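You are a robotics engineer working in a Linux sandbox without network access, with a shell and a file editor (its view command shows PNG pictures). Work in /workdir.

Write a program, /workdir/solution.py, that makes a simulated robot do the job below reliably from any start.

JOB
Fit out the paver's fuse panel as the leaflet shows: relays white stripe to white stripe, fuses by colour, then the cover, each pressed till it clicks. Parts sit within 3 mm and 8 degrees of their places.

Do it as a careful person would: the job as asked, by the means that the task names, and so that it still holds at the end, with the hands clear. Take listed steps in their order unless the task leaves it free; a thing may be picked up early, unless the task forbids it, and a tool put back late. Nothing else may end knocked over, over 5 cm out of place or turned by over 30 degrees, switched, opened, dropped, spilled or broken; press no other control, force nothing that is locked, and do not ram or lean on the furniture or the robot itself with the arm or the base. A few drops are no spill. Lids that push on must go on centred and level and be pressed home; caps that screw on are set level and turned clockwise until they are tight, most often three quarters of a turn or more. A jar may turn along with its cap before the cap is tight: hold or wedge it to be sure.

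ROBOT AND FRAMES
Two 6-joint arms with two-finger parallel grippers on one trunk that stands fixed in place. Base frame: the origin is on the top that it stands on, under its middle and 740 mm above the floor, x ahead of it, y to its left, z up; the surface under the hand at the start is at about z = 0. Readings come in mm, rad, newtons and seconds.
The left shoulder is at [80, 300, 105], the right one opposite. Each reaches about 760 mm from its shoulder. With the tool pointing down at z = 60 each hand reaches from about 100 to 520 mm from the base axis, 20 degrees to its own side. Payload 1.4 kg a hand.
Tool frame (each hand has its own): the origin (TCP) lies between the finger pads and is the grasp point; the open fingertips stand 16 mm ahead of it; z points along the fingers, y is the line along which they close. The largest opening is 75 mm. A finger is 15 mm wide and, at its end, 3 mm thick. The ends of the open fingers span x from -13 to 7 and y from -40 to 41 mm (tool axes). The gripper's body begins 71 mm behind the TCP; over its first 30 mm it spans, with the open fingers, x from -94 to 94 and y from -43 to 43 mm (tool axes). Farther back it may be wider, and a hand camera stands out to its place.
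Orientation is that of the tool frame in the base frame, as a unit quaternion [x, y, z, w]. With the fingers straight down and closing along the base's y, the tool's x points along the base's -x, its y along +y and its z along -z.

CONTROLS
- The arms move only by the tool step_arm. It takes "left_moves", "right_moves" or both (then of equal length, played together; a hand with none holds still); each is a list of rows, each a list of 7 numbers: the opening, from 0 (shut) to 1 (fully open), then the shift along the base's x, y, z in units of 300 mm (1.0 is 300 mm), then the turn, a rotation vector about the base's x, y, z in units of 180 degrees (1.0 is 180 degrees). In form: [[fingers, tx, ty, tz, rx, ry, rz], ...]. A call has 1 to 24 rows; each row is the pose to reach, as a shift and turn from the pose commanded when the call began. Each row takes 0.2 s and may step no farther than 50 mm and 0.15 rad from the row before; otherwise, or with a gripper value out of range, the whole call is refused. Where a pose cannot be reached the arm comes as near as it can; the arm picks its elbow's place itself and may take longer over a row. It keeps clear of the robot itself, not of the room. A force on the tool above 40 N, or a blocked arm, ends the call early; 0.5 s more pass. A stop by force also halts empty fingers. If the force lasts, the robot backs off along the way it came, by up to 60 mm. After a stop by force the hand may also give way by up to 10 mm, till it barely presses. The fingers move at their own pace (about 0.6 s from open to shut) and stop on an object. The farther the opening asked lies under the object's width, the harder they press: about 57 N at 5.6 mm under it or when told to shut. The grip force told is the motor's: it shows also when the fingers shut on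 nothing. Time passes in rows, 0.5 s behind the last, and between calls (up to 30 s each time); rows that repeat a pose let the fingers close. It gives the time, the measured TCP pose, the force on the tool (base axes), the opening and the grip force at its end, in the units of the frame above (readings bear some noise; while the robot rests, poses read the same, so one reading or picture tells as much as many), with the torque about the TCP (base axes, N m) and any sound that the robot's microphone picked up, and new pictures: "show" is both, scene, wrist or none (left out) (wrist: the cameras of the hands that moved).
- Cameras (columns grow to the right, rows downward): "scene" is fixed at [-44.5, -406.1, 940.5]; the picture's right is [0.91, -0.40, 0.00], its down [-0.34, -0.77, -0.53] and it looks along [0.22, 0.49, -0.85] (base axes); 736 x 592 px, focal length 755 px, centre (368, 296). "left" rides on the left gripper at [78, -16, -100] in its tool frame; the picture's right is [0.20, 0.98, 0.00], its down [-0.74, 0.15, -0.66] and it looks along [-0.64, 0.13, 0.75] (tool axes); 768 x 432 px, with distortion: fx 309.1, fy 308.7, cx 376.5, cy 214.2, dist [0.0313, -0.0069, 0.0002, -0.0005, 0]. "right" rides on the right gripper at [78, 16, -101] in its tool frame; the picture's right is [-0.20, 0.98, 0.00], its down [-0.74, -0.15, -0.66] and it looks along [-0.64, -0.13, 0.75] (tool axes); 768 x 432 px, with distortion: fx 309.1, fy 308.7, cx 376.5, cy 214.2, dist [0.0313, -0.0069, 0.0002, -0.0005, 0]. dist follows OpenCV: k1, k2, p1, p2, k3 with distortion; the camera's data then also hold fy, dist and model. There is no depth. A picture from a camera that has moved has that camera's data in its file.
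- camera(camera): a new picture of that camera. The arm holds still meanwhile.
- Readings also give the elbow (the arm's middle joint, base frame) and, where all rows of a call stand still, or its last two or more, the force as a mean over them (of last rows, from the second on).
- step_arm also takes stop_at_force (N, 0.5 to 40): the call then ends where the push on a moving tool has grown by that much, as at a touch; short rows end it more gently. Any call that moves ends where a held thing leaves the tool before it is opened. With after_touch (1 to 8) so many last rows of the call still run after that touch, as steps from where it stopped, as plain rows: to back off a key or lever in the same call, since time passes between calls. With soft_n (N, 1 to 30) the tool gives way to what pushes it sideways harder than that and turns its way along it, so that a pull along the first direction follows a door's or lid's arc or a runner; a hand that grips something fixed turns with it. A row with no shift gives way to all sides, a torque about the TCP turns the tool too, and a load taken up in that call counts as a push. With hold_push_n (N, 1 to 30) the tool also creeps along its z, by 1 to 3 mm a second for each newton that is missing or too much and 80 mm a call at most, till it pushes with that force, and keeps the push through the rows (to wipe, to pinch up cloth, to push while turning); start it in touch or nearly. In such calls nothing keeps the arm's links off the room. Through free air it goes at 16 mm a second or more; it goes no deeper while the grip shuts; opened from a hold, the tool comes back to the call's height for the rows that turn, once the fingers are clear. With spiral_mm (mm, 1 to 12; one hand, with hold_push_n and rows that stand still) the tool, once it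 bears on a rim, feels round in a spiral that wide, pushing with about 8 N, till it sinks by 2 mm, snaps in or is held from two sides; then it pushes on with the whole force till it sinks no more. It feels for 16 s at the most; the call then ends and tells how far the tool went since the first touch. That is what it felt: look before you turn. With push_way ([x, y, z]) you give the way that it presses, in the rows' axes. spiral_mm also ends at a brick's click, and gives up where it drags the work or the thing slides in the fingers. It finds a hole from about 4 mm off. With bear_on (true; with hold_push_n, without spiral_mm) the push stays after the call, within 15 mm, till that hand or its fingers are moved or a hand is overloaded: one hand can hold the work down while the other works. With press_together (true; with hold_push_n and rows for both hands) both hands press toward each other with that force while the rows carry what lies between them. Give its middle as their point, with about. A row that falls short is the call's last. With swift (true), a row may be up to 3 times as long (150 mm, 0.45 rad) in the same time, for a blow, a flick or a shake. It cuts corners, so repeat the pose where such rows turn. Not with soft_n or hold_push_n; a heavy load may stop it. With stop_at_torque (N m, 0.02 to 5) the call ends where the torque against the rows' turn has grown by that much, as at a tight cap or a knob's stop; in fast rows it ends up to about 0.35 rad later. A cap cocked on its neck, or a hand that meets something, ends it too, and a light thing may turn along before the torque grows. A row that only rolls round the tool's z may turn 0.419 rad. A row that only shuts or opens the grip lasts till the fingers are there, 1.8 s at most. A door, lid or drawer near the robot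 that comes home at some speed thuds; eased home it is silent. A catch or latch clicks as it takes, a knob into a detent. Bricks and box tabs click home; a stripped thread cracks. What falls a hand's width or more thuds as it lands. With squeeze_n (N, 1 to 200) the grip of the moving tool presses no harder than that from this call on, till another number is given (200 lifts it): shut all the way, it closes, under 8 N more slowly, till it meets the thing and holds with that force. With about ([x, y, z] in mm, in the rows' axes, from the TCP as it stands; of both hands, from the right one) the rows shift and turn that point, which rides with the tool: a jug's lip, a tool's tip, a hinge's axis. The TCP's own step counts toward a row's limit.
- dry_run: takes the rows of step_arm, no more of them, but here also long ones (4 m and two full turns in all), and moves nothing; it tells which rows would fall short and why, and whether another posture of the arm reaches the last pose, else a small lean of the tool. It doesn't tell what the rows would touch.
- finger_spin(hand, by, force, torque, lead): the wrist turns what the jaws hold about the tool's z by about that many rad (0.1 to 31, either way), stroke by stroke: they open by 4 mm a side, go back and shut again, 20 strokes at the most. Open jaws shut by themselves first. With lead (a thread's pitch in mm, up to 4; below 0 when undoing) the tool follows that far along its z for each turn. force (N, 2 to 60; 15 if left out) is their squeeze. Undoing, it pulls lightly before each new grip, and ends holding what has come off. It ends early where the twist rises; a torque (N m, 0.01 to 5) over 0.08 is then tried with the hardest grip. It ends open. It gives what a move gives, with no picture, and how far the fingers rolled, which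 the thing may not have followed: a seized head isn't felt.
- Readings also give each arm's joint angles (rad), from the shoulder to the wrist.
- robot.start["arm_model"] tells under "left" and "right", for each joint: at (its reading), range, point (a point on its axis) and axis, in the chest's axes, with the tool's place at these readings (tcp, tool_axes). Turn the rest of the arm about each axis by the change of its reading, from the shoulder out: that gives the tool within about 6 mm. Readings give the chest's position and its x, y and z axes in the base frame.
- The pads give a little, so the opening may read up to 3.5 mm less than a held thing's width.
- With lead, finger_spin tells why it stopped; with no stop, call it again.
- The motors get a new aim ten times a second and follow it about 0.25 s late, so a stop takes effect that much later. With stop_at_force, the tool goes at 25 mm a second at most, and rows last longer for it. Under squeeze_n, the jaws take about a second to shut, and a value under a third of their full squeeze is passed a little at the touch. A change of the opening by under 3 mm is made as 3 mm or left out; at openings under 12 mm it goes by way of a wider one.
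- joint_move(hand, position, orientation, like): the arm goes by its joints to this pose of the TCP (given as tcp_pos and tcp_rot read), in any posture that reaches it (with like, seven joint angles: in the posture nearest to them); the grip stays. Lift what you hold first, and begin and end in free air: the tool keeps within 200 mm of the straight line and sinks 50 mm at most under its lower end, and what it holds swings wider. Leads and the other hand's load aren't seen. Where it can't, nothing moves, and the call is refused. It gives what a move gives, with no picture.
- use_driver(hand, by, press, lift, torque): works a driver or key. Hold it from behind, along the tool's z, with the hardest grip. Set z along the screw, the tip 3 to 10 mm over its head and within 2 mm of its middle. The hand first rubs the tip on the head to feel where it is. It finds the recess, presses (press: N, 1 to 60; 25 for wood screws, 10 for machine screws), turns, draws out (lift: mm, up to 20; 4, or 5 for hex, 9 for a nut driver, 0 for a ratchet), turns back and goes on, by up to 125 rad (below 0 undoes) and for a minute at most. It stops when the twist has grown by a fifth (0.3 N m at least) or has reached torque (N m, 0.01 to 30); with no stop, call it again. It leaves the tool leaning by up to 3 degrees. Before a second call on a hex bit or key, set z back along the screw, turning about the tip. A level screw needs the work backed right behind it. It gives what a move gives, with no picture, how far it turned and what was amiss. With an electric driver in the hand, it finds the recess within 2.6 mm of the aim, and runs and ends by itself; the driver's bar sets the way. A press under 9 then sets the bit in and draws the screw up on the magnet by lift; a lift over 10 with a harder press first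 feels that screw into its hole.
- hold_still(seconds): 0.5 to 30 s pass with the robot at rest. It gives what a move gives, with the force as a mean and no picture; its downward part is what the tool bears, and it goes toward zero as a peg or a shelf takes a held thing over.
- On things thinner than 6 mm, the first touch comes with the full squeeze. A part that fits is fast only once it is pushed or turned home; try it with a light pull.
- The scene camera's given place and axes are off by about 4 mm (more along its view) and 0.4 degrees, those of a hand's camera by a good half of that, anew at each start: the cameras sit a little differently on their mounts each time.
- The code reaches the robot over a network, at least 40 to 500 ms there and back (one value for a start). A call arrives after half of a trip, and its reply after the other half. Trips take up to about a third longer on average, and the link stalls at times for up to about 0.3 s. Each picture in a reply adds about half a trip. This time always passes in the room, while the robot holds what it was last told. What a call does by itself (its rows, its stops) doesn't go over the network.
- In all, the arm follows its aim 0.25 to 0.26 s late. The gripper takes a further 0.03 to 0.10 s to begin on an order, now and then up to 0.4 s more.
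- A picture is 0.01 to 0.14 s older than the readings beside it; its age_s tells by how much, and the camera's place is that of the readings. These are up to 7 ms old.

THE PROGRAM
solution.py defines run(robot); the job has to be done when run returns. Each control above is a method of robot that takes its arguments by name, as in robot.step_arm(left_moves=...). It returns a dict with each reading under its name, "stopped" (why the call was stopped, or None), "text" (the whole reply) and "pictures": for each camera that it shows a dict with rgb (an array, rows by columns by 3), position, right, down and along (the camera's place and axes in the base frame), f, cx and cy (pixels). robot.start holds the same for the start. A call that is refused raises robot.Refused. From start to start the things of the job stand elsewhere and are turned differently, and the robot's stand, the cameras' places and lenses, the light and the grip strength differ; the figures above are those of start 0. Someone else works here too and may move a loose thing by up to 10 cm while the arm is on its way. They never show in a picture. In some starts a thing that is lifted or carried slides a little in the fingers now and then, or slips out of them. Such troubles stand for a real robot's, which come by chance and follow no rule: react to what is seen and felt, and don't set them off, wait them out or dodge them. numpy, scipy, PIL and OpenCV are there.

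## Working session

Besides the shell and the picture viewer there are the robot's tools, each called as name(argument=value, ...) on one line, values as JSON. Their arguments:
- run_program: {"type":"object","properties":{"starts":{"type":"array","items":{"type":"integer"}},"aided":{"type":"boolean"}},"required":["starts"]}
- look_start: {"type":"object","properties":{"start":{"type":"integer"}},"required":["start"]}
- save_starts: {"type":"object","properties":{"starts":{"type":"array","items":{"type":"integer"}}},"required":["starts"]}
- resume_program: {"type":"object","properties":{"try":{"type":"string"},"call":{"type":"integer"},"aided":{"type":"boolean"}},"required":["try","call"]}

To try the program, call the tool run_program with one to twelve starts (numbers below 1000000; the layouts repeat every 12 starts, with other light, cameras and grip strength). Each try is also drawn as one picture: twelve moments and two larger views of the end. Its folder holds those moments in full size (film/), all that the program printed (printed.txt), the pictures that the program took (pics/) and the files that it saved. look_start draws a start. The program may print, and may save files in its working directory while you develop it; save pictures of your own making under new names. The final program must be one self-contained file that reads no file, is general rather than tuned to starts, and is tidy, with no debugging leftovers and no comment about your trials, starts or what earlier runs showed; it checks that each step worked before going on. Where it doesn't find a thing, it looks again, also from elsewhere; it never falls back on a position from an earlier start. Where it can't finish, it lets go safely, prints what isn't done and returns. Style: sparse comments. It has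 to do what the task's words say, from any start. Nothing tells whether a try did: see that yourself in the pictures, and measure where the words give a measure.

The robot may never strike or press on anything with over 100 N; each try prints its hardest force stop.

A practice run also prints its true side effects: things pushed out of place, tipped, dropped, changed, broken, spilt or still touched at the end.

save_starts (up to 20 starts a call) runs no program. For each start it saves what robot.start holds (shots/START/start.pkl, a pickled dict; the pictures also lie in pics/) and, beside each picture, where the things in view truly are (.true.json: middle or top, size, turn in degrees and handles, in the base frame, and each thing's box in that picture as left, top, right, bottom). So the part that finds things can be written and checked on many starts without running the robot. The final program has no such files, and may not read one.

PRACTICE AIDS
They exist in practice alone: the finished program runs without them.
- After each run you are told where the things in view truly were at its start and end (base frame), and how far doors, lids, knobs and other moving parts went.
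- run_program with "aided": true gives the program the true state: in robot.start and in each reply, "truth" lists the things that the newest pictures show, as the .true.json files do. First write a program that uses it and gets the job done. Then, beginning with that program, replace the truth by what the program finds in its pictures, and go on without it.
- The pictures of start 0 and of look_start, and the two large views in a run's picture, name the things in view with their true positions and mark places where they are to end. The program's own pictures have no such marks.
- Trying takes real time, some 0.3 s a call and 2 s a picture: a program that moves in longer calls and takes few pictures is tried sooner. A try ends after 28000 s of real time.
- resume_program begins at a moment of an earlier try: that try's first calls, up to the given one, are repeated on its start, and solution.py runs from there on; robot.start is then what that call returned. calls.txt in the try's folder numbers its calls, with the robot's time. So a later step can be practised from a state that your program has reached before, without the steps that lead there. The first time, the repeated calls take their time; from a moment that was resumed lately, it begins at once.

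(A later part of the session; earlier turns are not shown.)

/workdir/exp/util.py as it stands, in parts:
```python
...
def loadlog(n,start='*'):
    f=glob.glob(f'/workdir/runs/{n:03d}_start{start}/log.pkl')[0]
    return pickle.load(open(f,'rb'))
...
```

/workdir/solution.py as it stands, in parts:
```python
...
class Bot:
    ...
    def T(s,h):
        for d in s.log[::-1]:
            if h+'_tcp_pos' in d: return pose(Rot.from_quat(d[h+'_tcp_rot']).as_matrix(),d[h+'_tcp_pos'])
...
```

```bash
cd /workdir && ls -la . src exp runs && cat src/a_geom.py
```

```text
.:
total 60
drwxr-xr-x  9 agent agent  4096 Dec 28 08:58 .
drwxr-xr-x 22 root  root   4096 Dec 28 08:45 ..
drwxr-xr-x  2 agent agent  4096 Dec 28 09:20 exp
drwxr-xr-x  2 agent agent  4096 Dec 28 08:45 pics
drwxr-xr-x 19 agent agent  4096 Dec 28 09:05 runs
drwxr-xr-x 14 agent agent  4096 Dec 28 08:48 shots
-rw-r--r--  1 agent agent 18574 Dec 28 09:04 solution.py
drwxr-xr-x  2 agent agent  4096 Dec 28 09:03 src
drwxr-xr-x  3 agent agent  4096 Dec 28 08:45 start0
drwxr-xr-x  2 agent agent  4096 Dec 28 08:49 v

exp:
total 276
drwxr-xr-x 2 agent agent   4096 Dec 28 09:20 .
drwxr-xr-x 9 agent agent   4096 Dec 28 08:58 ..
-rw-r--r-- 1 agent agent  13914 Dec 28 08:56 ba1.pkl
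-rw-r--r-- 1 agent agent   3404 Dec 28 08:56 ba1.py
-rw-r--r-- 1 agent agent   4388 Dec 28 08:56 ba2.pkl
-rw-r--r-- 1 agent agent   1479 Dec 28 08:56 ba2.py
-rw-r--r-- 1 agent agent   3400 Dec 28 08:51 base0.py
-rw-r--r-- 1 agent agent 182016 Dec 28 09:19 cal.pkl
-rw-r--r-- 1 agent agent   1235 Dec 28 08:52 e1.py
-rw-r--r-- 1 agent agent    452 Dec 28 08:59 e2.py
-rw-r--r-- 1 agent agent   2318 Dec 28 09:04 e3.py
-rw-r--r-- 1 agent agent   1071 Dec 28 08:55 geo.py
-rw-r--r-- 1 agent agent   1222 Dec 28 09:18 kin.py
-rw-r--r-- 1 agent agent    794 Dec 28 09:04 panels.pkl
-rw-r--r-- 1 agent agent    881 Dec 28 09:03 t1.py
-rw-r--r-- 1 agent agent   1218 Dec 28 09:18 t2.py
-rw-r--r-- 1 agent agent    939 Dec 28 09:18 t3.py
-rw-r--r-- 1 agent agent    953 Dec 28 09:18 t4.py
-rw-r--r-- 1 agent agent   2703 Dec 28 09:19 t5.py
-rw-r--r-- 1 agent agent   1280 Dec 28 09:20 t6.py
-rw-r--r-- 1 agent agent   1086 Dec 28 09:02 util.py

runs:
total 76
drwxr-xr-x 19 agent agent 4096 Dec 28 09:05 .
drwxr-xr-x  9 agent agent 4096 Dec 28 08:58 ..
drwxr-xr-x  3 agent agent 4096 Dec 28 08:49 002_start2
drwxr-xr-x  4 agent agent 4096 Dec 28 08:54 003_start0
drwxr-xr-x  4 agent agent 4096 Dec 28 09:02 004_start12
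drwxr-xr-x  4 agent agent 4096 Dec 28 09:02 004_start13
drwxr-xr-x  4 agent agent 4096 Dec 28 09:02 004_start14
drwxr-xr-x  4 agent agent 4096 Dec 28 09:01 004_start15
drwxr-xr-x  4 agent agent 4096 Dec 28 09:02 004_start16
drwxr-xr-x  4 agent agent 4096 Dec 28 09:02 004_start17
drwxr-xr-x  4 agent agent 4096 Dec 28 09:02 004_start18
drwxr-xr-x  4 agent agent 4096 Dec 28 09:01 004_start19
drwxr-xr-x  4 agent agent 4096 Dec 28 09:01 004_start20
drwxr-xr-x  4 agent agent 4096 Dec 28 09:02 004_start21
drwxr-xr-x  4 agent agent 4096 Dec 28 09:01 004_start22
drwxr-xr-x  4 agent agent 4096 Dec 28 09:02 004_start23
drwxr-xr-x  4 agent agent 4096 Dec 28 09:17 005_start13
drwxr-xr-x  4 agent agent 4096 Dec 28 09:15 005_start14
drwxr-xr-x  4 agent agent 4096 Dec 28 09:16 005_start23

src:
total 28
drwxr-xr-x 2 agent agent 4096 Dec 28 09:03 .
drwxr-xr-x 9 agent agent 4096 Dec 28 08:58 ..
-rw-r--r-- 1 agent agent 4488 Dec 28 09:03 a_geom.py
-rw-r--r-- 1 agent agent 8366 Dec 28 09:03 b_panel.py
"""Fit out the paver's fuse panel: relays, fuses, cover."""
import itertools

import cv2
import numpy as np
from scipy.spatial.transform import Rotation

norm = np.linalg.norm
UP = np.array([0., 0., 1.])


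# ---------------------------------------------------------------- geometry

def rotation(vector):
    return cv2.Rodrigues(np.array(vector, float))[0]


def rotvec(R):
    return Rotation.from_matrix(R).as_rotvec()


def rx(deg):
    return rotation([np.radians(deg), 0, 0])


def ry(deg):
    return rotation([0, np.radians(deg), 0])


def rz(deg):
    return rotation([0, 0, np.radians(deg)])


def frame(R=None, p=(0, 0, 0)):
    T = np.eye(4)
    if R is not None:
        T[:3, :3] = R
    T[:3, 3] = p
    return T


def shift(x=0., y=0., z=0.):
    return frame(None, (x, y, z))


def inv(T):
    return frame(T[:3, :3].T, -T[:3, :3].T @ T[:3, 3])


def apply(T, points):
    return np.asarray(points, float) @ T[:3, :3].T + T[:3, 3]


def nudged(T, step):
    """T moved by step[:3] and turned about its own origin by step[3:], in base axes."""
    return frame(rotation(step[3:]) @ T[:3, :3], T[:3, 3] + step[:3])


def gap(A, B):
    """The step that takes B to A."""
    return np.r_[A[:3, 3] - B[:3, 3], rotvec(A[:3, :3] @ B[:3, :3].T)]


def unit(v):
    return v / np.maximum(norm(v, axis=-1, keepdims=True), 1e-9)


def heading(v):
    return float(np.degrees(np.arctan2(v[1], v[0])))


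def angle(a, b):
    return float(np.degrees(np.arccos(np.clip(unit(a) @ unit(b), -1, 1))))


def tool(p, yaw=0., pitch=0., roll=0.):
    """Fingers down, camera looking along yaw; pitch swings the fingers that way."""
    return frame(rz(yaw) @ ry(-pitch) @ rx(roll) @ np.diag([-1., 1., -1.]), p)


def corners(lo, hi):
    return np.array(list(itertools.product(*zip(lo, hi))), float)


# ---------------------------------------------------------------- pictures

class View:
    """A picture with its lens and the best estimate of its camera's pose."""

    def __init__(self, picture):
        self.rgb = np.asarray(picture['rgb'], np.float32)
        self.size = np.array(self.rgb.shape[1::-1])
        self.f = np.array([picture['f'], picture.get('fy', picture['f'])], float)
        self.c = np.array([picture['cx'], picture['cy']], float)
        self.dist = np.array(picture.get('dist', np.zeros(5)), float)
        axes = np.array([picture['right'], picture['down'], picture['along']], float).T
        self.read = frame(Rotation.from_matrix(axes).as_matrix(), picture['position'])
        self.pose = self.read
        self.blind = np.zeros(self.rgb.shape[:2], np.uint8)

    def project(self, points, pose=None):
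        X = apply(inv(self.pose if pose is None else pose), points)
        z = np.maximum(X[..., 2], 5.)
        x, y = X[..., 0] / z, X[..., 1] / z
        k1, k2, p1, p2, k3 = self.dist
        r = np.minimum(x * x + y * y, 3.)
        g = 1 + r * (k1 + r * (k2 + r * k3))
        u = x * g + 2 * p1 * x * y + p2 * (r + 2 * x * x)
        v = y * g + 2 * p2 * x * y + p1 * (r + 2 * y * y)
        return np.stack([u, v], -1) * self.f + self.c

    def rays(self, pixels):
        K = np.array([[self.f[0], 0, self.c[0]], [0, self.f[1], self.c[1]], [0, 0, 1]])
        xy = cv2.undistortPoints(np.array(pixels, float).reshape(-1, 1, 2), K, self.dist)[:, 0]
        return unit(np.c_[xy, np.ones(len(xy))] @ self.pose[:3, :3].T)

    def on_level(self, pixels, z):
        rays, eye = self.rays(pixels), self.pose[:3, 3]
        return eye + rays * ((z - eye[2]) / np.minimum(rays[:, 2], -1e-3))[:, None]

    def sample(self, pixels, image=None, border=0):
        p = np.asarray(pixels, np.float32)
        image = self.rgb if image is None else image
        flat = p.reshape(-1, 1, 2) if p.ndim != 3 else p
        out = cv2.remap(image, flat, None, cv2.INTER_LINEAR, borderValue=(border,) * 3)
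        return out.reshape(p.shape[:-1] + image.shape[2:])

    def sees(self, pixels):
        return self.sample(pixels, self.blind, 255) == 0

    def hide(self, points, mask=None, grow=2):
        """Marks the outline of a convex body as blind."""
        hull = cv2.convexHull(np.clip(self.project(points), -4000, 4000).round().astype(np.int32))
        mask = self.blind if mask is None else mask
        cv2.fillConvexPoly(mask, hull, 255)
        if grow:
            cv2.polylines(mask, [hull], True, 255, 2 * grow)


def grid(xs, ys, z):
    X, Y = np.meshgrid(xs, ys, indexing='ij')
    return np.stack([X, Y, np.full(X.shape, float(z))], -1)
```

```bash
cd /workdir && cat src/b_panel.py && cat exp/base0.py && cat exp/kin.py && cat exp/util.py
```

```text
# ---------------------------------------------------------------- the panel
# Panel frame: on the table under the block's middle, x towards the colour tags, y towards the relays.

BLOCK_TOP = 32.
SLOT_Y = -15. - 19. * np.arange(6)
SOCKET_Y = 99. - 40. * np.arange(3)
SLOT_COLOURS = ('orange', 'yellow', 'green', 'blue', 'green', 'red')
SOCKET_COLOURS = ('grey', 'brown', 'grey')
HUES = dict(red=357., orange=22., yellow=51., green=135., blue=222.)

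# Printed marks: middle, half sizes and inked area. Tags, numbers, stripes, names, plate lettering.
MARKS = np.array(
    [(20.5, y, BLOCK_TOP, 3., 5., 51.) for y in SLOT_Y]
    + [(-20.5, y + d, BLOCK_TOP, 3.5, 5.5, a)
       for y, d, a in zip(SLOT_Y, (-.2, -.1, -.15, .1, -.15, 0.), (49, 50, 53, 55, 55, 56))]
    + [(-20.3, y, BLOCK_TOP, 2., 10.5, 80.) for y in SOCKET_Y]
    + [(21.15, 98.85, BLOCK_TOP, 3.2, 9., 80.), (21.1, 58.95, BLOCK_TOP, 2.6, 12., 94.),
       (21.1, 18.7, BLOCK_TOP, 3.2, 12., 108.)]
    + [(-41.75, 17.95, BLOCK_TOP - 26., 4.5, 21., 255.), (-41.95, -25.3, BLOCK_TOP - 26., 4.5, 13., 131.)])


def hue_sat(rgb):
    hsv = cv2.cvtColor(np.asarray(rgb, np.float32).reshape(-1, 1, 3) / 255, cv2.COLOR_RGB2HSV)
    hsv = hsv.reshape(np.shape(rgb))
    return hsv[..., 0], hsv[..., 1]


def hue_gap(a, b):
    return np.abs((a - b + 180) % 360 - 180)


def bright_spots(view, where, xs, ys):
    """Small bright patches at the block's height: places in the frame `where`, and colours."""
    pixels = view.project(apply(where, grid(xs, ys, BLOCK_TOP)))
    image = view.sample(pixels)
    value = cv2.GaussianBlur(image.max(2), (0, 0), 1.)
    value[~view.sees(pixels)] = 255
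    ground = cv2.morphologyEx(value, cv2.MORPH_OPEN, np.ones((13, 13)))
    peak = cv2.dilate(value, np.ones((7, 7)))
    mask = (value - ground > np.maximum(.22 * ground, 16)) & (value > (ground + peak) / 2 - 6)
    count, labels, stats, middles = cv2.connectedComponentsWithStats(
        cv2.morphologyEx(mask.astype(np.uint8), cv2.MORPH_CLOSE, np.ones((3, 3))))
    places, colours = [], []
    for k in range(1, count):
        x, y, w, h, area = stats[k]
        if 20 < area < 260 and max(w, h) < 34:
            places.append((xs[0] + middles[k, 1], ys[0] + middles[k, 0]))
            colours.append(image[y:y + h, x:x + w][labels[y:y + h, x:x + w] == k].mean(0))
    return np.array(places).reshape(-1, 2), np.array(colours).reshape(-1, 3)


def match_marks(places, colours, guess, gate):
    """Pairs of mark and spot under a map of the marks onto the spots."""
    hue, sat = hue_sat(colours)
    far = norm(guess[:, None] - places[None], axis=2)
    for k, name in enumerate(SLOT_COLOURS):
        far[k, (hue_gap(hue, HUES[name]) > 24) | (sat < .3)] = 1e3
    far[6:, sat > .45] = 1e3
    return [(k, j) for k, j in enumerate(far.argmin(1)) if far[k, j] < gate]


def grow_match(places, colours, pairs):
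    model = np.c_[MARKS[:18, :2], np.ones(18)]
    for gate in (5., 4.5, 4.):
        k, j = np.array(pairs).T
        a, b = model[k, 0] + 1j * model[k, 1], places[j] @ [1, 1j]
        scale = np.vdot(a - a.mean(), b - b.mean()) / max(np.vdot(a - a.mean(), a - a.mean()).real, 1e-9)
        z = (model[:, 0] + 1j * model[:, 1] - a.mean()) * (scale if len(k) > 1 else 1) + b.mean()
        guess = np.c_[z.real, z.imag]
        if len(k) > 5 and np.ptp(model[k, 0]) > 30 and np.ptp(model[k, 1]) > 50:
            guess = model @ np.linalg.lstsq(model[k], places[j], rcond=None)[0]
        pairs = match_marks(places, colours, guess, gate)
        if len(pairs) < 2:
            break
    return pairs


def solve_camera(view, points, pixels, noise, prior, spread):
    """The camera's pose that best explains known points, and what they tell of it."""
    pose = view.pose
    hold = np.diag(1 / np.square(spread))
    for _ in range(8):
        now = view.project(points, pose)
        J = np.stack([(view.project(points, nudged(pose, 1e-4 * e)) - now) / 1e-4 for e in np.eye(6)], -1)
        miss = norm(pixels - now, axis=1)
        scale = np.maximum(2 * noise, 2 * np.median(miss))
        weight = 1 / noise ** 2 / (1 + (miss / scale) ** 2) ** 2
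        info = np.einsum('n,nai,naj->ij', weight, J, J)
        pull = np.einsum('n,nai,na->i', weight, J, pixels - now)
        pose = nudged(pose, np.linalg.solve(info + hold, pull + hold @ gap(prior, pose)))
    return pose, info, norm(pixels - view.project(points, pose), axis=1)


def find_panel(view):
    """Searches a whole picture for the panel; its pose as this picture has it, or None."""
    places, colours = bright_spots(view, np.eye(4), np.arange(130., 680.), np.arange(-480., 480.))
    if len(places) < 8:
        return None
    hue, sat = hue_sat(colours)
    tags = [np.flatnonzero((hue_gap(hue, HUES[c]) < 24) & (sat > .3)) for c in SLOT_COLOURS]
    best = []
    for a, b in itertools.combinations(range(6), 2):
        for i, j in itertools.product(tags[a], tags[b]):
            if .8 < norm(places[i] - places[j]) / (19. * (b - a)) < 1.25:
                best = max(best, grow_match(places, colours, [(a, i), (b, j)]), key=len)
    if len(best) < 9 or sum(k < 6 for k, _ in best) < 3:
        return None
    k, j = np.array(best).T
    a, b = MARKS[k, :2] @ [1, 1j], places[j] @ [1, 1j]
    turn = np.exp(1j * np.angle(np.vdot(a - a.mean(), b - b.mean())))
    origin = b.mean() - turn * a.mean()
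    return frame(rz(np.angle(turn, deg=True)), (origin.real, origin.imag, 0))


def measure_mark(view, panel, k, margin):
    x, y, z, hx, hy, inked = MARKS[k]
    step = .33
    xs, ys = np.arange(-hx - margin, hx + margin + .01, step), np.arange(-hy - margin, hy + margin + .01, step)
    for _ in range(4):
        patch = grid(x + xs - xs.mean(), y + ys - ys.mean(), z)
        pixels = view.project(apply(panel, patch))
        image = view.sample(pixels)
        if k < 6:
            value = image @ np.float32([.2, .5, .3]) + .5 * np.ptp(image, axis=2)
        else:
            value = image.mean(2) if k < 18 else image[..., 0]
        rim = np.r_[value[0], value[-1], value[:, 0], value[:, -1]]
        ground, top = np.median(rim), np.percentile(value, 92)
        if top - ground < 16 or not view.sees(pixels[::3, ::3]).all():
            return None
        weight = np.clip((value - ground) / (top - ground) - .3, 0, .5)
        x, y = np.tensordot(weight, patch[..., :2], 2) / weight.sum()
    area = (weight > .2).sum() * step ** 2
    if np.percentile(np.abs(rim - ground), 97) > .42 * (top - ground) or not .72 < area / inked < 1.4:
        return None
    return view.project(apply(panel, (x, y, z)))


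def sight_panel(view, panel, spread, reach=25.):
    """Sets the view's pose from the panel's marks; returns the information gained, or None."""
    prior = view.pose
    places, colours = bright_spots(view, panel, np.arange(-35. - reach, 35. + reach),
                                   np.arange(-130. - reach, 125. + reach))
    best, score = [], 0.
    if len(places):
        for k, j in itertools.product(range(18), range(len(places))):
            off = places[j] - MARKS[k, :2]
            if norm(off) < reach:
                pairs = match_marks(places, colours, MARKS[:18, :2] + off, 3.5)
                if len(pairs) >= max(3, len(best) - 3):
                    pairs = grow_match(places, colours, pairs)
                    if len(pairs) - norm(off) / reach > score:
                        best, score = pairs, len(pairs) - norm(off) / reach
    if len(best) < 4:
        return None
    k, j = np.array(best).T
    pixels = view.project(apply(panel, np.c_[places[j], np.full(len(j), BLOCK_TOP)]))
    view.pose = solve_camera(view, apply(panel, MARKS[k, :3]), pixels, np.full(len(k), .8), prior, spread)[0]
    for margin in (2.2, 1.8):
        found = {k: measure_mark(view, panel, k, margin) for k in range(len(MARKS))}
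        k = np.array([k for k in found if found[k] is not None], int)
        if len(k) < 5:
            view.pose = prior
            return None
        pixels = np.array([found[i] for i in k])
        view.pose, info, miss = solve_camera(view, apply(panel, MARKS[k, :3]), pixels,
                                             np.where(k < 18, .15, .25), prior, spread)
    if (miss < .6).sum() < max(5, .7 * len(k)):
        view.pose = prior
        return None
    view.marks = (apply(panel, MARKS[k[miss < .8], :3]), pixels[miss < .8])
    return info
import numpy as np, cv2, pickle, time
from scipy.spatial.transform import Rotation as Rot

def rv2m(v): return cv2.Rodrigues(np.asarray(v,float))[0]
def m2rv(m): return Rot.from_matrix(m).as_rotvec()
def pose(R=None,p=(0,0,0)):
    T=np.eye(4)
    if R is not None: T[:3,:3]=R
    T[:3,3]=p
    return T
def inv(T):
    return pose(T[:3,:3].T,-T[:3,:3].T@T[:3,3])
def Rx(a): return rv2m([np.radians(a),0,0])
def Ry(a): return rv2m([0,np.radians(a),0])
def Rz(a): return rv2m([0,0,np.radians(a)])
DOWN=np.diag([-1.,1,-1])
def tool(p,yaw=0,pitch=0,roll=0):
    # pitch>0: fingers point forward (camera low)
    return pose(Rz(yaw)@Ry(-pitch)@Rx(roll)@DOWN,p)

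class Chain:
    def __init__(s,m,chest):
        k=[0,1,3,4,5,6]
        s.at=np.array(m['at'])[k]; s.rng=np.array(m['range'])[k]
        s.pt=np.array(m['point'])[k]+chest; s.ax=np.array(m['axis'])[k]
        s.ax/=np.linalg.norm(s.ax,axis=1)[:,None]
        s.T0=pose(Rot.from_matrix(np.array(m['tool_axes']).T).as_matrix(),np.array(m['tcp'])+chest)
    def fk(s,q,full=False):
        T=np.eye(4); P=[];A=[]
        for i in range(6):
            P.append(T[:3,:3]@s.pt[i]+T[:3,3]); A.append(T[:3,:3]@s.ax[i])
            R=rv2m(s.ax[i]*(q[i]-s.at[i])); T=T@pose(R,s.pt[i]-R@s.pt[i])
        T=T@s.T0
        return (T,np.array(P),np.array(A)) if full else T
    def ik(s,T,q=None):
        q=np.array(s.at if q is None else q,float)
        for it in range(100):
            F,P,A=s.fk(q,True)
            e=np.r_[T[:3,3]-F[:3,3],200*m2rv(T[:3,:3]@F[:3,:3].T)]
            if np.abs(e).max()<.05: return q
            J=np.vstack([np.cross(A,F[:3,3]-P).T,200*A.T])
            dq=np.linalg.solve(J.T@J+25*np.eye(6),J.T@e)
            q=np.clip(q+dq*min(1,.3/np.abs(dq).max()),s.rng[:,0],s.rng[:,1])
        return None

class Bot:
    def __init__(s,robot):
        s.r=robot; s.last=robot.start; s.log=[]; s.open={'left':1.,'right':1.}
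        s.rec('start',{},robot.start)
    def rec(s,name,kw,r):
        s.last=r
        d={k:v for k,v in r.items() if k!='pictures'}
        d['pics']={c:{k:(v if k!='rgb' else cv2.imencode('.png',v[:,:,::-1])[1]) for k,v in p.items()} for c,p in r.get('pictures',{}).items()}
        d['call']=(name,kw); s.log.append(d)
        return r
    def save(s): pickle.dump(s.log,open('log.pkl','wb'))
    def call(s,name,**kw): return s.rec(name,kw,getattr(s.r,name)(**kw))
    def T(s,h):
        for d in s.log[::-1]:
            if h+'_tcp_pos' in d: return pose(Rot.from_quat(d[h+'_tcp_rot']).as_matrix(),d[h+'_tcp_pos'])
    def move(s,h,T,op=None,hold=1,step=30,astep=.12,**kw):
        if op is not None: s.open[h]=op
        C=s.T(h); dp=T[:3,3]-C[:3,3]; dr=m2rv(T[:3,:3]@C[:3,:3].T)
        return s.shift(h,dp,dr,hold,step,astep,**kw)
    def shift(s,h,dp,dr=(0,0,0),hold=1,step=30,astep=.12,**kw):
        dp=np.array(dp,float);dr=np.array(dr,float)
        n=int(max(1,np.ceil(np.linalg.norm(dp)/step),np.ceil(np.linalg.norm(dr)/astep)))
        m=int(np.ceil(n/(24-hold))); n=int(np.ceil(n/m))
        for j in range(m):
            rows=[[s.open[h]]+list(dp/m*min(i+1,n)/n/300)+list(dr/m*min(i+1,n)/n/np.pi) for i in range(n+(hold if j==m-1 else 0))]
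            k=dict(kw)
            if j<m-1: k.pop('show',None)
            r=s.call('step_arm',**{h+'_moves':[[float(x) for x in row] for row in rows]},**k)
            if r['stopped']: print('STOP',r['stopped']); break
        return r
import sys,time; sys.path.insert(0,'exp')
from util import *
exec(open('src/a_geom.py').read()+open('src/b_panel.py').read())
from scipy.optimize import least_squares
np.set_printoptions(precision=2,suppress=True,linewidth=170)
G0=np.array([20,105,264,-60,245,74,166.3,44.,0,0])
def fk(q,sg,G=G0):
    P=np.array([[60,300*sg,0],[60+G[0],300*sg,G[1]],[60+G[0],300*sg,G[1]+G[2]],[60+G[0]+G[3],300*sg,G[1]+G[2]+G[4]],[60+G[0]+G[3],300*sg,G[1]+G[2]+G[4]+G[5]],[60+G[0]+G[3],300*sg,G[1]+G[2]+G[4]+G[5]]],float)
    A=np.array([[0,0,-sg],[0,1,0],[0,1,0],[0,1,0],[-sg,0,0],[0,0,-sg]],float)
    q=np.array(q)-[0,0,0,0,np.pi/2,0]
    T=np.eye(4);PP=[];AA=[]
    for i in range(6):
        PP.append(apply(T,P[i])); AA.append(T[:3,:3]@A[i])
        R=rotation(A[i]*q[i]); T=T@frame(R,P[i]-R@P[i])
    return T@frame(None,P[5]+[G[7],G[8],G[6]]),np.array(PP),np.array(AA)
def jac(q,sg):
    T,P,A=fk(q,sg); return np.vstack([np.cross(A,T[:3,3]-P).T,A.T])
def ik(T,q,sg):
    q=np.array(q)
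    for i in range(10): q=q+np.linalg.solve(jac(q,sg),gap(T,fk(q,sg)[0]))
    return q
def rq(d,h): return np.array(d[h+'_joint angles'])[[0,1,3,4,5,6]]
def rT(d,h): return frame(Rotation.from_quat(d[h+'_tcp_rot']).as_matrix(),d[h+'_tcp_pos'])
import pickle,cv2,numpy as np,glob
def loadlog(n,start='*'):
    f=glob.glob(f'/workdir/runs/{n:03d}_start{start}/log.pkl')[0]
    return pickle.load(open(f,'rb'))
def pics(log,cam=None):
    out=[]
    for i,d in enumerate(log):
        for c,p in d['pics'].items():
            if cam and c!=cam: continue
            q=dict(p); q['bgr']=cv2.imdecode(p['rgb'],1); q['rgb']=q['bgr'][:,:,::-1]; q['i']=i; q['cam']=c; out.append(q)
    return out
def sheet(ims,cols,fn,scale=1,labels=None):
    ims=[cv2.resize(i,None,fx=scale,fy=scale,interpolation=cv2.INTER_CUBIC if scale>1 else cv2.INTER_AREA) if scale!=1 else i.copy() for i in ims]
    h=max(i.shape[0] for i in ims); w=max(i.shape[1] for i in ims)
    rows=(len(ims)+cols-1)//cols
    S=np.zeros((rows*h,cols*w,3),np.uint8)
    for k,i in enumerate(ims):
        i=np.ascontiguousarray(i)
        if i.ndim==2: i=cv2.cvtColor(i,cv2.COLOR_GRAY2BGR)
        if labels is not None: cv2.putText(i,str(labels[k]),(4,14),0,.5,(0,255,255),1)
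        S[k//cols*h:k//cols*h+i.shape[0],k%cols*w:k%cols*w+i.shape[1]]=i
    cv2.imwrite(fn,S)
```

```bash
cd /workdir && cat exp/t5.py && cat exp/t6.py && cat exp/e3.py
```

```text
exec(open('exp/kin.py').read())
cal=pickle.load(open('exp/cal.pkl','rb'))
def grav(q,sg):
    T,P,A=fk(q,sg)
    pts=[(P[1]+P[2])/2,(P[2]+P[3])/2,P[4],apply(T,(-44,0,-100))]; m=[1.47,.98,.87,.9]; last=[1,2,3,5]
    tau=np.zeros(6)
    for x,mm,l in zip(pts,m,last):
        for j in range(l+1): tau[j]+=A[j]@np.cross(x-P[j],[0,0,-9.81e-3*mm])
    return tau
def feats(r,sg,kinds):
    q=r['q']; T,P,A=fk(q,sg); c=r['read'][:3,3]; J=np.vstack([np.cross(A,c-P).T,A.T]); tau=grav(q,sg)
    F=[];S=[];N=[]
    def add(v,s,n): F.append(v);S.append(s);N.append(n)
    d=np.radians(1)
    for j in range(6): add(J[:,j]*d,3,f'o{j}')
    for i in range(3): add(np.r_[T[:3,i],0,0,0],3,f'mp{i}')
    for i in range(3): add(np.r_[0,0,0,T[:3,i]]*d,.5,f'mr{i}')
    for i in range(3): add(np.eye(6)[i],3,f'bp{i}')
    if 'tilt' in kinds:
        for i in range(2): add(np.r_[np.cross(np.eye(3)[i],c-P[0]),np.eye(3)[i]]*d,1,f'bt{i}')
    if 'sag' in kinds:
        for j in range(1,5): add(J[:,j]*d*tau[j],1,f's{j}')
    if 'lash' in kinds:
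        for j in range(6): add(J[:,j]*d*np.tanh((r['c'][j]-q[j])/.004),1,f'l{j}')
    if 'glash' in kinds:
        for j in range(1,6): add(J[:,j]*d*np.tanh(tau[j]/.05),1,f'g{j}')
    if 'gain' in kinds:
        for j in range(6): add(J[:,j]*d*(q[j]-[0,0,1.5,1,1.57,0][j]),2,f'k{j}')
    if 'harm' in kinds:
        for j in range(6):
            add(J[:,j]*d*np.sin(q[j]),1,f'hs{j}'); add(J[:,j]*d*np.cos(q[j]),1,f'hc{j}')
    if 'harm2' in kinds:
        for j in range(6):
            add(J[:,j]*d*np.sin(2*q[j]),1,f'2s{j}'); add(J[:,j]*d*np.cos(2*q[j]),1,f'2c{j}')
    if 'len' in kinds:
        for j in (1,2,3): add(np.r_[unit(P[j+1]-P[j]),0,0,0],3,f'L{j}')
    return np.array(F).T,np.array(S),N
if __name__=='__main__':
 for kinds in ([],['sag'],['sag','lash'],['sag','glash'],['sag','gain'],['sag','harm'],['sag','harm2'],['sag','tilt'],['sag','len'],['sag','lash','glash','harm','harm2','tilt','len']):
  print(kinds); txt=''
  for (s,h),R in cal.items():
    sg=1 if h=='left' else -1
    F=[feats(r,sg,kinds) for r in R]; S=F[0][1]; N=F[0][2]; F=np.array([f[0] for f in F]); y=np.array([gap(r['cam'],r['read']) for r in R])
    W=np.array([np.linalg.inv(np.linalg.inv(r['info'])+np.diag([.4]*3+[.002]*3)**2) for r in R])
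    H=np.einsum('nai,nab,nbj->nij',F,W,F); g=np.einsum('nai,nab,nb->ni',F,W,y); H0=np.diag(1/S**2)
    x=np.linalg.solve(H.sum(0)+H0,g.sum(0))
    e=np.array([y[i]-F[i]@np.linalg.solve(H.sum(0)-H[i]+H0,g.sum(0)-g[i]) for i in range(len(R))])
    txt+=' | %.2fmm %.2fdeg'%(np.sqrt((e[:,:3]**2).mean()),np.degrees(np.sqrt((e[:,3:]**2).mean())))
    if kinds==['sag','lash']: print('   ',' '.join(f'{n}={v:.2f}' for n,v in zip(N,x)))
  print(txt)
exec(open('exp/t5.py').read().split("if __name__")[0])
def true_cam(r,sg,x,kinds):
    q=r['q']; tau=grav(q,sg); d=np.radians(1)
    dq=x[:6]*d
    dq=dq+x[18:24]*d*np.tanh((r['c']-q)/.004)
    dq[1:5]+=x[24:28]*d*tau[1:5]
    if 'gain' in kinds: dq+=x[28:34]*d*(q-[0,0,1.5,1,1.57,0])
    if 'glash' in kinds: dq[1:]+=x[28:33]*d*np.tanh(tau[1:]/.05)
    T=fk(q+dq,sg)[0]@inv(fk(q,sg)[0])@r['read']@frame(rotation(x[6:9]*d),x[9:12])
    b=shift(60,300*sg,0)
    return b@frame(rotation(x[12:15]*d),x[15:18])@inv(b)@T
S=np.r_[[3]*6,[.3]*3,[3]*3,[1]*3,[20]*3,[.3]*6,[1]*4,[1]*6]
for kinds in ([],['gain'],['glash']):
  for (s,h),R in cal.items():
    sg=1 if h=='left' else -1
    L=[np.linalg.cholesky(np.linalg.inv(np.linalg.inv(r['info'])+np.diag([.25]*3+[.001]*3)**2)).T for r in R]
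    f=lambda x: np.r_[np.concatenate([l@gap(r['cam'],true_cam(r,sg,x,kinds)) for l,r in zip(L,R)]),x/S]
    o=least_squares(f,np.zeros(34)); x=o.x; sd=np.sqrt(np.diag(np.linalg.inv(o.jac.T@o.jac)))
    e=np.array([gap(r['cam'],true_cam(r,sg,x,kinds)) for r in R])
    print(s,h,kinds,'cost %.0f'%o.cost,e.std(0)*[1,1,1,57,57,57], x[28:] if kinds else '')
    if not kinds: print('   off',x[:6],'mr',x[6:9],'mp',x[9:12],'\n   br',x[12:15],'bp',x[15:18],'lash',x[18:24],'sag',x[24:28])
  print(sd)
def run(robot):
    b=Bot(robot); rng=np.random.default_rng(1)
    try:
        v=View(robot.start['pictures']['scene']); Tp=find_panel(v)
        if Tp is None: Tp=shift(335,150,0)
        for h,sg in (('left',1),('right',-1)):
            c=Chain(robot.start['arm_model'][h],np.array([0,0,105.]))
            cam=inv(b.T(h))@View(robot.start['pictures'][h]).read
            home=tool((260,300*sg,160),0,3)
            b.call('joint_move',hand=h,position=list(home[:3,3]),orientation=list(Rot.from_matrix(home[:3,:3]).as_quat()))
            cmd=home; b.log[-1]['cmd']={h:cmd}; b.open[h]=0
            def go(T,**kw):
                nonlocal cmd
                g=gap(T,cmd); r=b.shift(h,g[:3],g[3:],**kw); cmd=T; b.log[-1]['cmd']={h:cmd}
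                return r
            n=0
            while n<22:
                T=Tp@tool((rng.uniform(-130,-20),rng.uniform(-150,170),rng.uniform(85,190)),rng.uniform(-125,125),rng.uniform(-20,40),rng.uniform(-25,25))
                q=c.ik(T)
                if q is None or (np.minimum(q-c.rng[:,0],c.rng[:,1]-q)<.08).any(): continue
                if apply(T,[(-94,43,-71),(-94,-43,-71),(90,0,-88)])[:,2].min()<85: continue
                if norm(T[:2,3]-[60,300*sg])>500 or T[1,3]*sg<-120: continue
                v=View(robot.start['pictures'][h]); v.pose=T@cam
                uv=v.project(apply(Tp,MARKS[:,:3]))
                ok=(uv[:,0]>20)&(uv[:,0]<748)&(uv[:,1]>15)&(uv[:,1]<300)&(abs(uv[:,0]-374)>(uv[:,1]-150)*.6)
                d=unit(v.pose[:3,3]-Tp[:3,3])
                if ok.sum()<16 or d[2]<.6: continue
                mid=gap(T,cmd)
                if norm(mid[3:])>1.7: continue
                n+=1
                r=go(T,hold=3,show='wrist')
                if n%5==0:
                    for k in range(2):
                        go(nudged(T,np.r_[rng.normal(0,8,3),rng.normal(0,.05,3)]),hold=3,show='wrist')
            T=Tp@tool((-40,0,110),-40*sg,5)
            go(T,hold=3)
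            for ax in range(3):
                for k in list(range(1,7))+list(range(5,-7,-1))+list(range(-5,1)):
                    go(nudged(T,np.eye(6)[ax]*2*k),hold=1)
            b.log[-1]['mark']='steps'
            go(nudged(T,np.eye(6)[0]*30),hold=0)
            for k in range(4): go(cmd,hold=0)
            go(home,hold=1)
    finally:
        b.save()
```

View /workdir/start0/pics/000_scene.png

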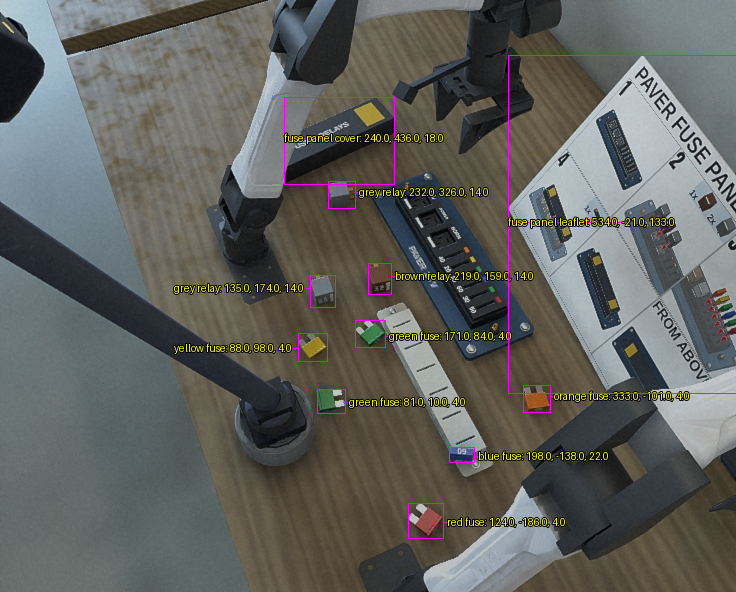

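```bash
cd /workdir && ls v runs/003_start0/pics | head -80; cat runs/003_start0/printed.txt | head -20; python -c "
import sys; sys.path.insert(0,'exp')
from util import *
for s in range(12,24):
    L=loadlog(4,s); T={}
    for d in L:
        for t in d.get('truth',[]): T[t['name']]=t
    print(s-12)
    for n,t in sorted(T.items()): print('   ',n,t['centre'],t.get('yaw'),t.get('tilt'))
" | head -60
```

```text
runs/003_start0/pics:
000_left.json
000_left.png
000_right.json
000_right.png
000_scene.json
000_scene.png
001_left.json
001_left.png
002_left.json
002_left.png
003_left.json
003_left.png
004_left.json
004_left.png
006_left.json
006_left.png
007_left.json
007_left.png
008_left.json
008_left.png
009_left.json
009_left.png
011_left.json
011_left.png
012_left.json
012_left.png
013_left.json
013_left.png
015_left.json
015_left.png
016_left.json
016_left.png
017_left.json
017_left.png
019_left.json
019_left.png
020_left.json
020_left.png
022_left.json
022_left.png
025_right.json
025_right.png
025_scene.json
025_scene.png
026_left.json
026_left.png
026_scene.json
026_scene.png
027_right.json
027_right.png
028_left.json
028_left.png
028_scene.json
028_scene.png
029_left.json
029_left.png
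029_scene.json
029_scene.png
030_right.json
030_right.png

v:
a.png
b.png
s0big.png
sc0.png
sc1.png
sc2.png
(300, 260, 160) 0 0 err [ 7.5 -1.2 -2.1] [-0.9 -0.7 -0.5] [6.1, 1.4, 2.6] 1.8
(290, 250, 130) 0 -15 err [ 4.1  5.  11.7] [ 0.2 -6.7 -0.4] [-0.2, 0.9, 2.8] 3.0
(310, 230, 90) 0 0 err [-8.1 -0.3 -1.1] [0.1 4.4 0. ] [4.7, 0.0, 3.4] 4.4
(310, 170, 90) 0 0 err [-9.8  1.6 -1.6] [0.1 0.3 0.2] [-6.4, 4.1, -1.8] 6.0
(310, 110, 90) 0 0 err [ 7.6 -2.9 -0.2] [-1.1 -1.7 -0.2] [-7.4, 6.2, -2.0] 7.6
(300, 60, 90) 0 0 err [0.1 0.1 0.2] [ 0.  -0.2 -0.3] [-7.2, 6.2, -2.8] 9.1
(300, 100, 150) 0 -10 err [  3.8 -10.4 -18.6] [ 1.4 -4.3  1.3] [-8.1, 4.0, -3.9] 10.3
(310, 110, 70) -90 0 err [-4.3  0.1 -5.3] [2.8 2.  0.6] [6.3, -5.5, 1.1] 14.1
(310, 190, 70) -90 0 err [ 0.8 -1.6  2.1] [ 0.2 -0.8 -0.6] [5.8, -4.3, 2.7] 15.7
(320, 160, 140) -90 -15 err [-0.5 -0.2  1.3] [-2.5 -1.1 -1.2] [-5.3, 6.3, -3.6] 17.3
(310, 220, 70) -45 0 err [ 2.1  3.2 -0.5] [ 2.3  2.6 -0.9] [5.8, -2.7, 0.4] 19.7
(215, 130, 120) -60 0 err [ 1.4  0.7 -7.5] [-0.3 -0.6  0.7] [1.0, 0.2, -3.7] 21.7
(170, 60, 110) -60 0 err [-0.5  2.3  6.9] [-2.  -1.1 -0.3] [-2.9, 6.1, -4.0] 23.3
(205, 165, 70) -60 0 err [-2.3 -3.2  2.8] [1.9 1.2 1.3] [4.0, -4.8, 1.7] 25.1
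(160, 95, 60) -40 0 err [-1.2  9.2 -0.1] [ 0.2 -0.2 -1.2] [-1.6, 5.2, -2.1] 26.7
(300, 400, 140) 0 0 err [  1.4 -10.   -1. ] [ 0.5 -1.9  1.1] [-5.9, -2.4, -3.7] 30.1
(300, 150, 160) -90 20 err [-4.7  7.   0.6] [2.  1.6 0.4] [-5.9, 3.5, -4.3] 33.9
dict_keys(['stopped', 'text', 'time_s', 'left_tcp_pos', 'left_tcp_rot', 'left_force', 'left_mean force', 'left_moment', 'left_width', 'left_finger_force', 'left_joint angles', 'left_elbow', 'right_tcp_pos', 'right_tcp_rot', 'right_force', 'right_mean force', 'right_moment', 'right_width', 'right_finger_force', 'right_joint angles', 'right_elbow', "left joints allow a turn about the tool's z of", 'chest position', 'chest axes', 'truth', 'pictures'])
time_s: 33.9
left_tcp_pos: [295.3, 157.0, 160.6]
0
    blue fuse [198.0, -138.0, 22.0] 61.0 0
    brown relay [219.0, 159.0, 14.0] 79.0 90
    contact cleaner can [665.0, 650.0, 99.0] -70.0 0
    fuse panel cover [240.0, 436.0, 18.0] 8.0 0
    fuse panel leaflet [534.0, -21.0, 133.0] -96.0 0
    green fuse [81.0, 10.0, 4.0] -13.0 89
    grey relay [135.0, 174.0, 14.0] 84.0 90
    orange fuse [333.0, -101.0, 4.0] 75.0 89
    red fuse [124.0, -186.0, 4.0] 117.0 89
    terminals box [665.0, -330.0, 30.0] -95.0 0
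    yellow fuse [88.0, 98.0, 4.0] 103.0 89
1
    blue fuse [314.0, -337.0, 4.0] -130.0 89
    brown relay [77.0, 54.0, 14.0] 61.0 90
    contact cleaner can [665.0, 550.0, 99.0] -70.0 0
    fuse panel cover [387.0, 391.0, 18.0] 58.0 0
    fuse panel leaflet [578.0, 20.0, 133.0] -84.0 0
    green fuse [147.0, -157.0, 4.0] 161.0 89
    grey relay [187.0, 57.0, 14.0] -147.0 90
    orange fuse [383.0, -180.0, 4.0] -166.0 89
    red fuse [176.0, -267.0, 4.0] 89.0 89
    terminals box [665.0, -430.0, 30.0] -95.0 0
    yellow fuse [142.0, -49.0, 4.0] -50.0 89
2
    blue fuse [27.0, -175.0, 4.0] 49.0 89
    brown relay [141.0, -8.0, 14.0] -2.0 90
    contact cleaner can [665.0, 550.0, 99.0] -70.0 0
    fuse panel cover [393.0, 310.0, 18.0] -28.0 0
    fuse panel leaflet [535.0, -32.0, 133.0] -110.0 0
    green fuse [303.0, -222.0, 4.0] 35.0 89
    grey relay [237.0, 142.0, 14.0] -165.0 90
    orange fuse [215.0, -106.0, 22.0] -90.0 0
    red fuse [143.0, -172.0, 4.0] -84.0 89
    terminals box [665.0, -430.0, 30.0] -95.0 0
    yellow fuse [255.0, -65.0, 4.0] -101.0 89
3
    blue fuse [87.0, 165.0, 4.0] -175.0 89
    brown relay [294.0, 322.0, 14.0] 5.0 90
    fuse panel cover [631.0, 313.0, 18.0] -46.0 0
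    fuse panel leaflet [571.0, -21.0, 133.0] -134.0 0
    green fuse [216.0, 25.0, 4.0] -143.0 89
    grey relay [416.0, 317.0, 14.0] 38.0 90
    orange fuse [134.0, 233.0, 4.0] 19.0 89
    red fuse [296.0, -35.0, 4.0] -105.0 89
    terminals box [308.0, -421.0, 30.0] -140.0 0
    yellow fuse [211.0, 270.0, 4.0] -102.0 89
4
    blue fuse [159.0, -196.0, 4.0] 32.0 89
    brown relay [114.0, 197.0, 14.0] -143.0 90
    contact cleaner can [665.0, 650.0, 99.0] -70.0 0
    fuse panel cover [287.0, 442.0, 18.0] -155.0 0
    fuse panel leaflet [548.0, 59.0, 133.0] -77.0 0
    green fuse [83.0, -48.0, 4.0] -91.0 89
    grey relay [159.0, 115.0, 14.0] 58.0 90
    orange fuse [170.0, -19.0, 4.0] -77.0 89
    red fuse [282.0, -145.0, 4.0] -112.0 89
    terminals box [665.0, -330.0, 30.0] -95.0 0
    yellow fuse [61.0, 83.0, 4.0] -84.0 89
5
```

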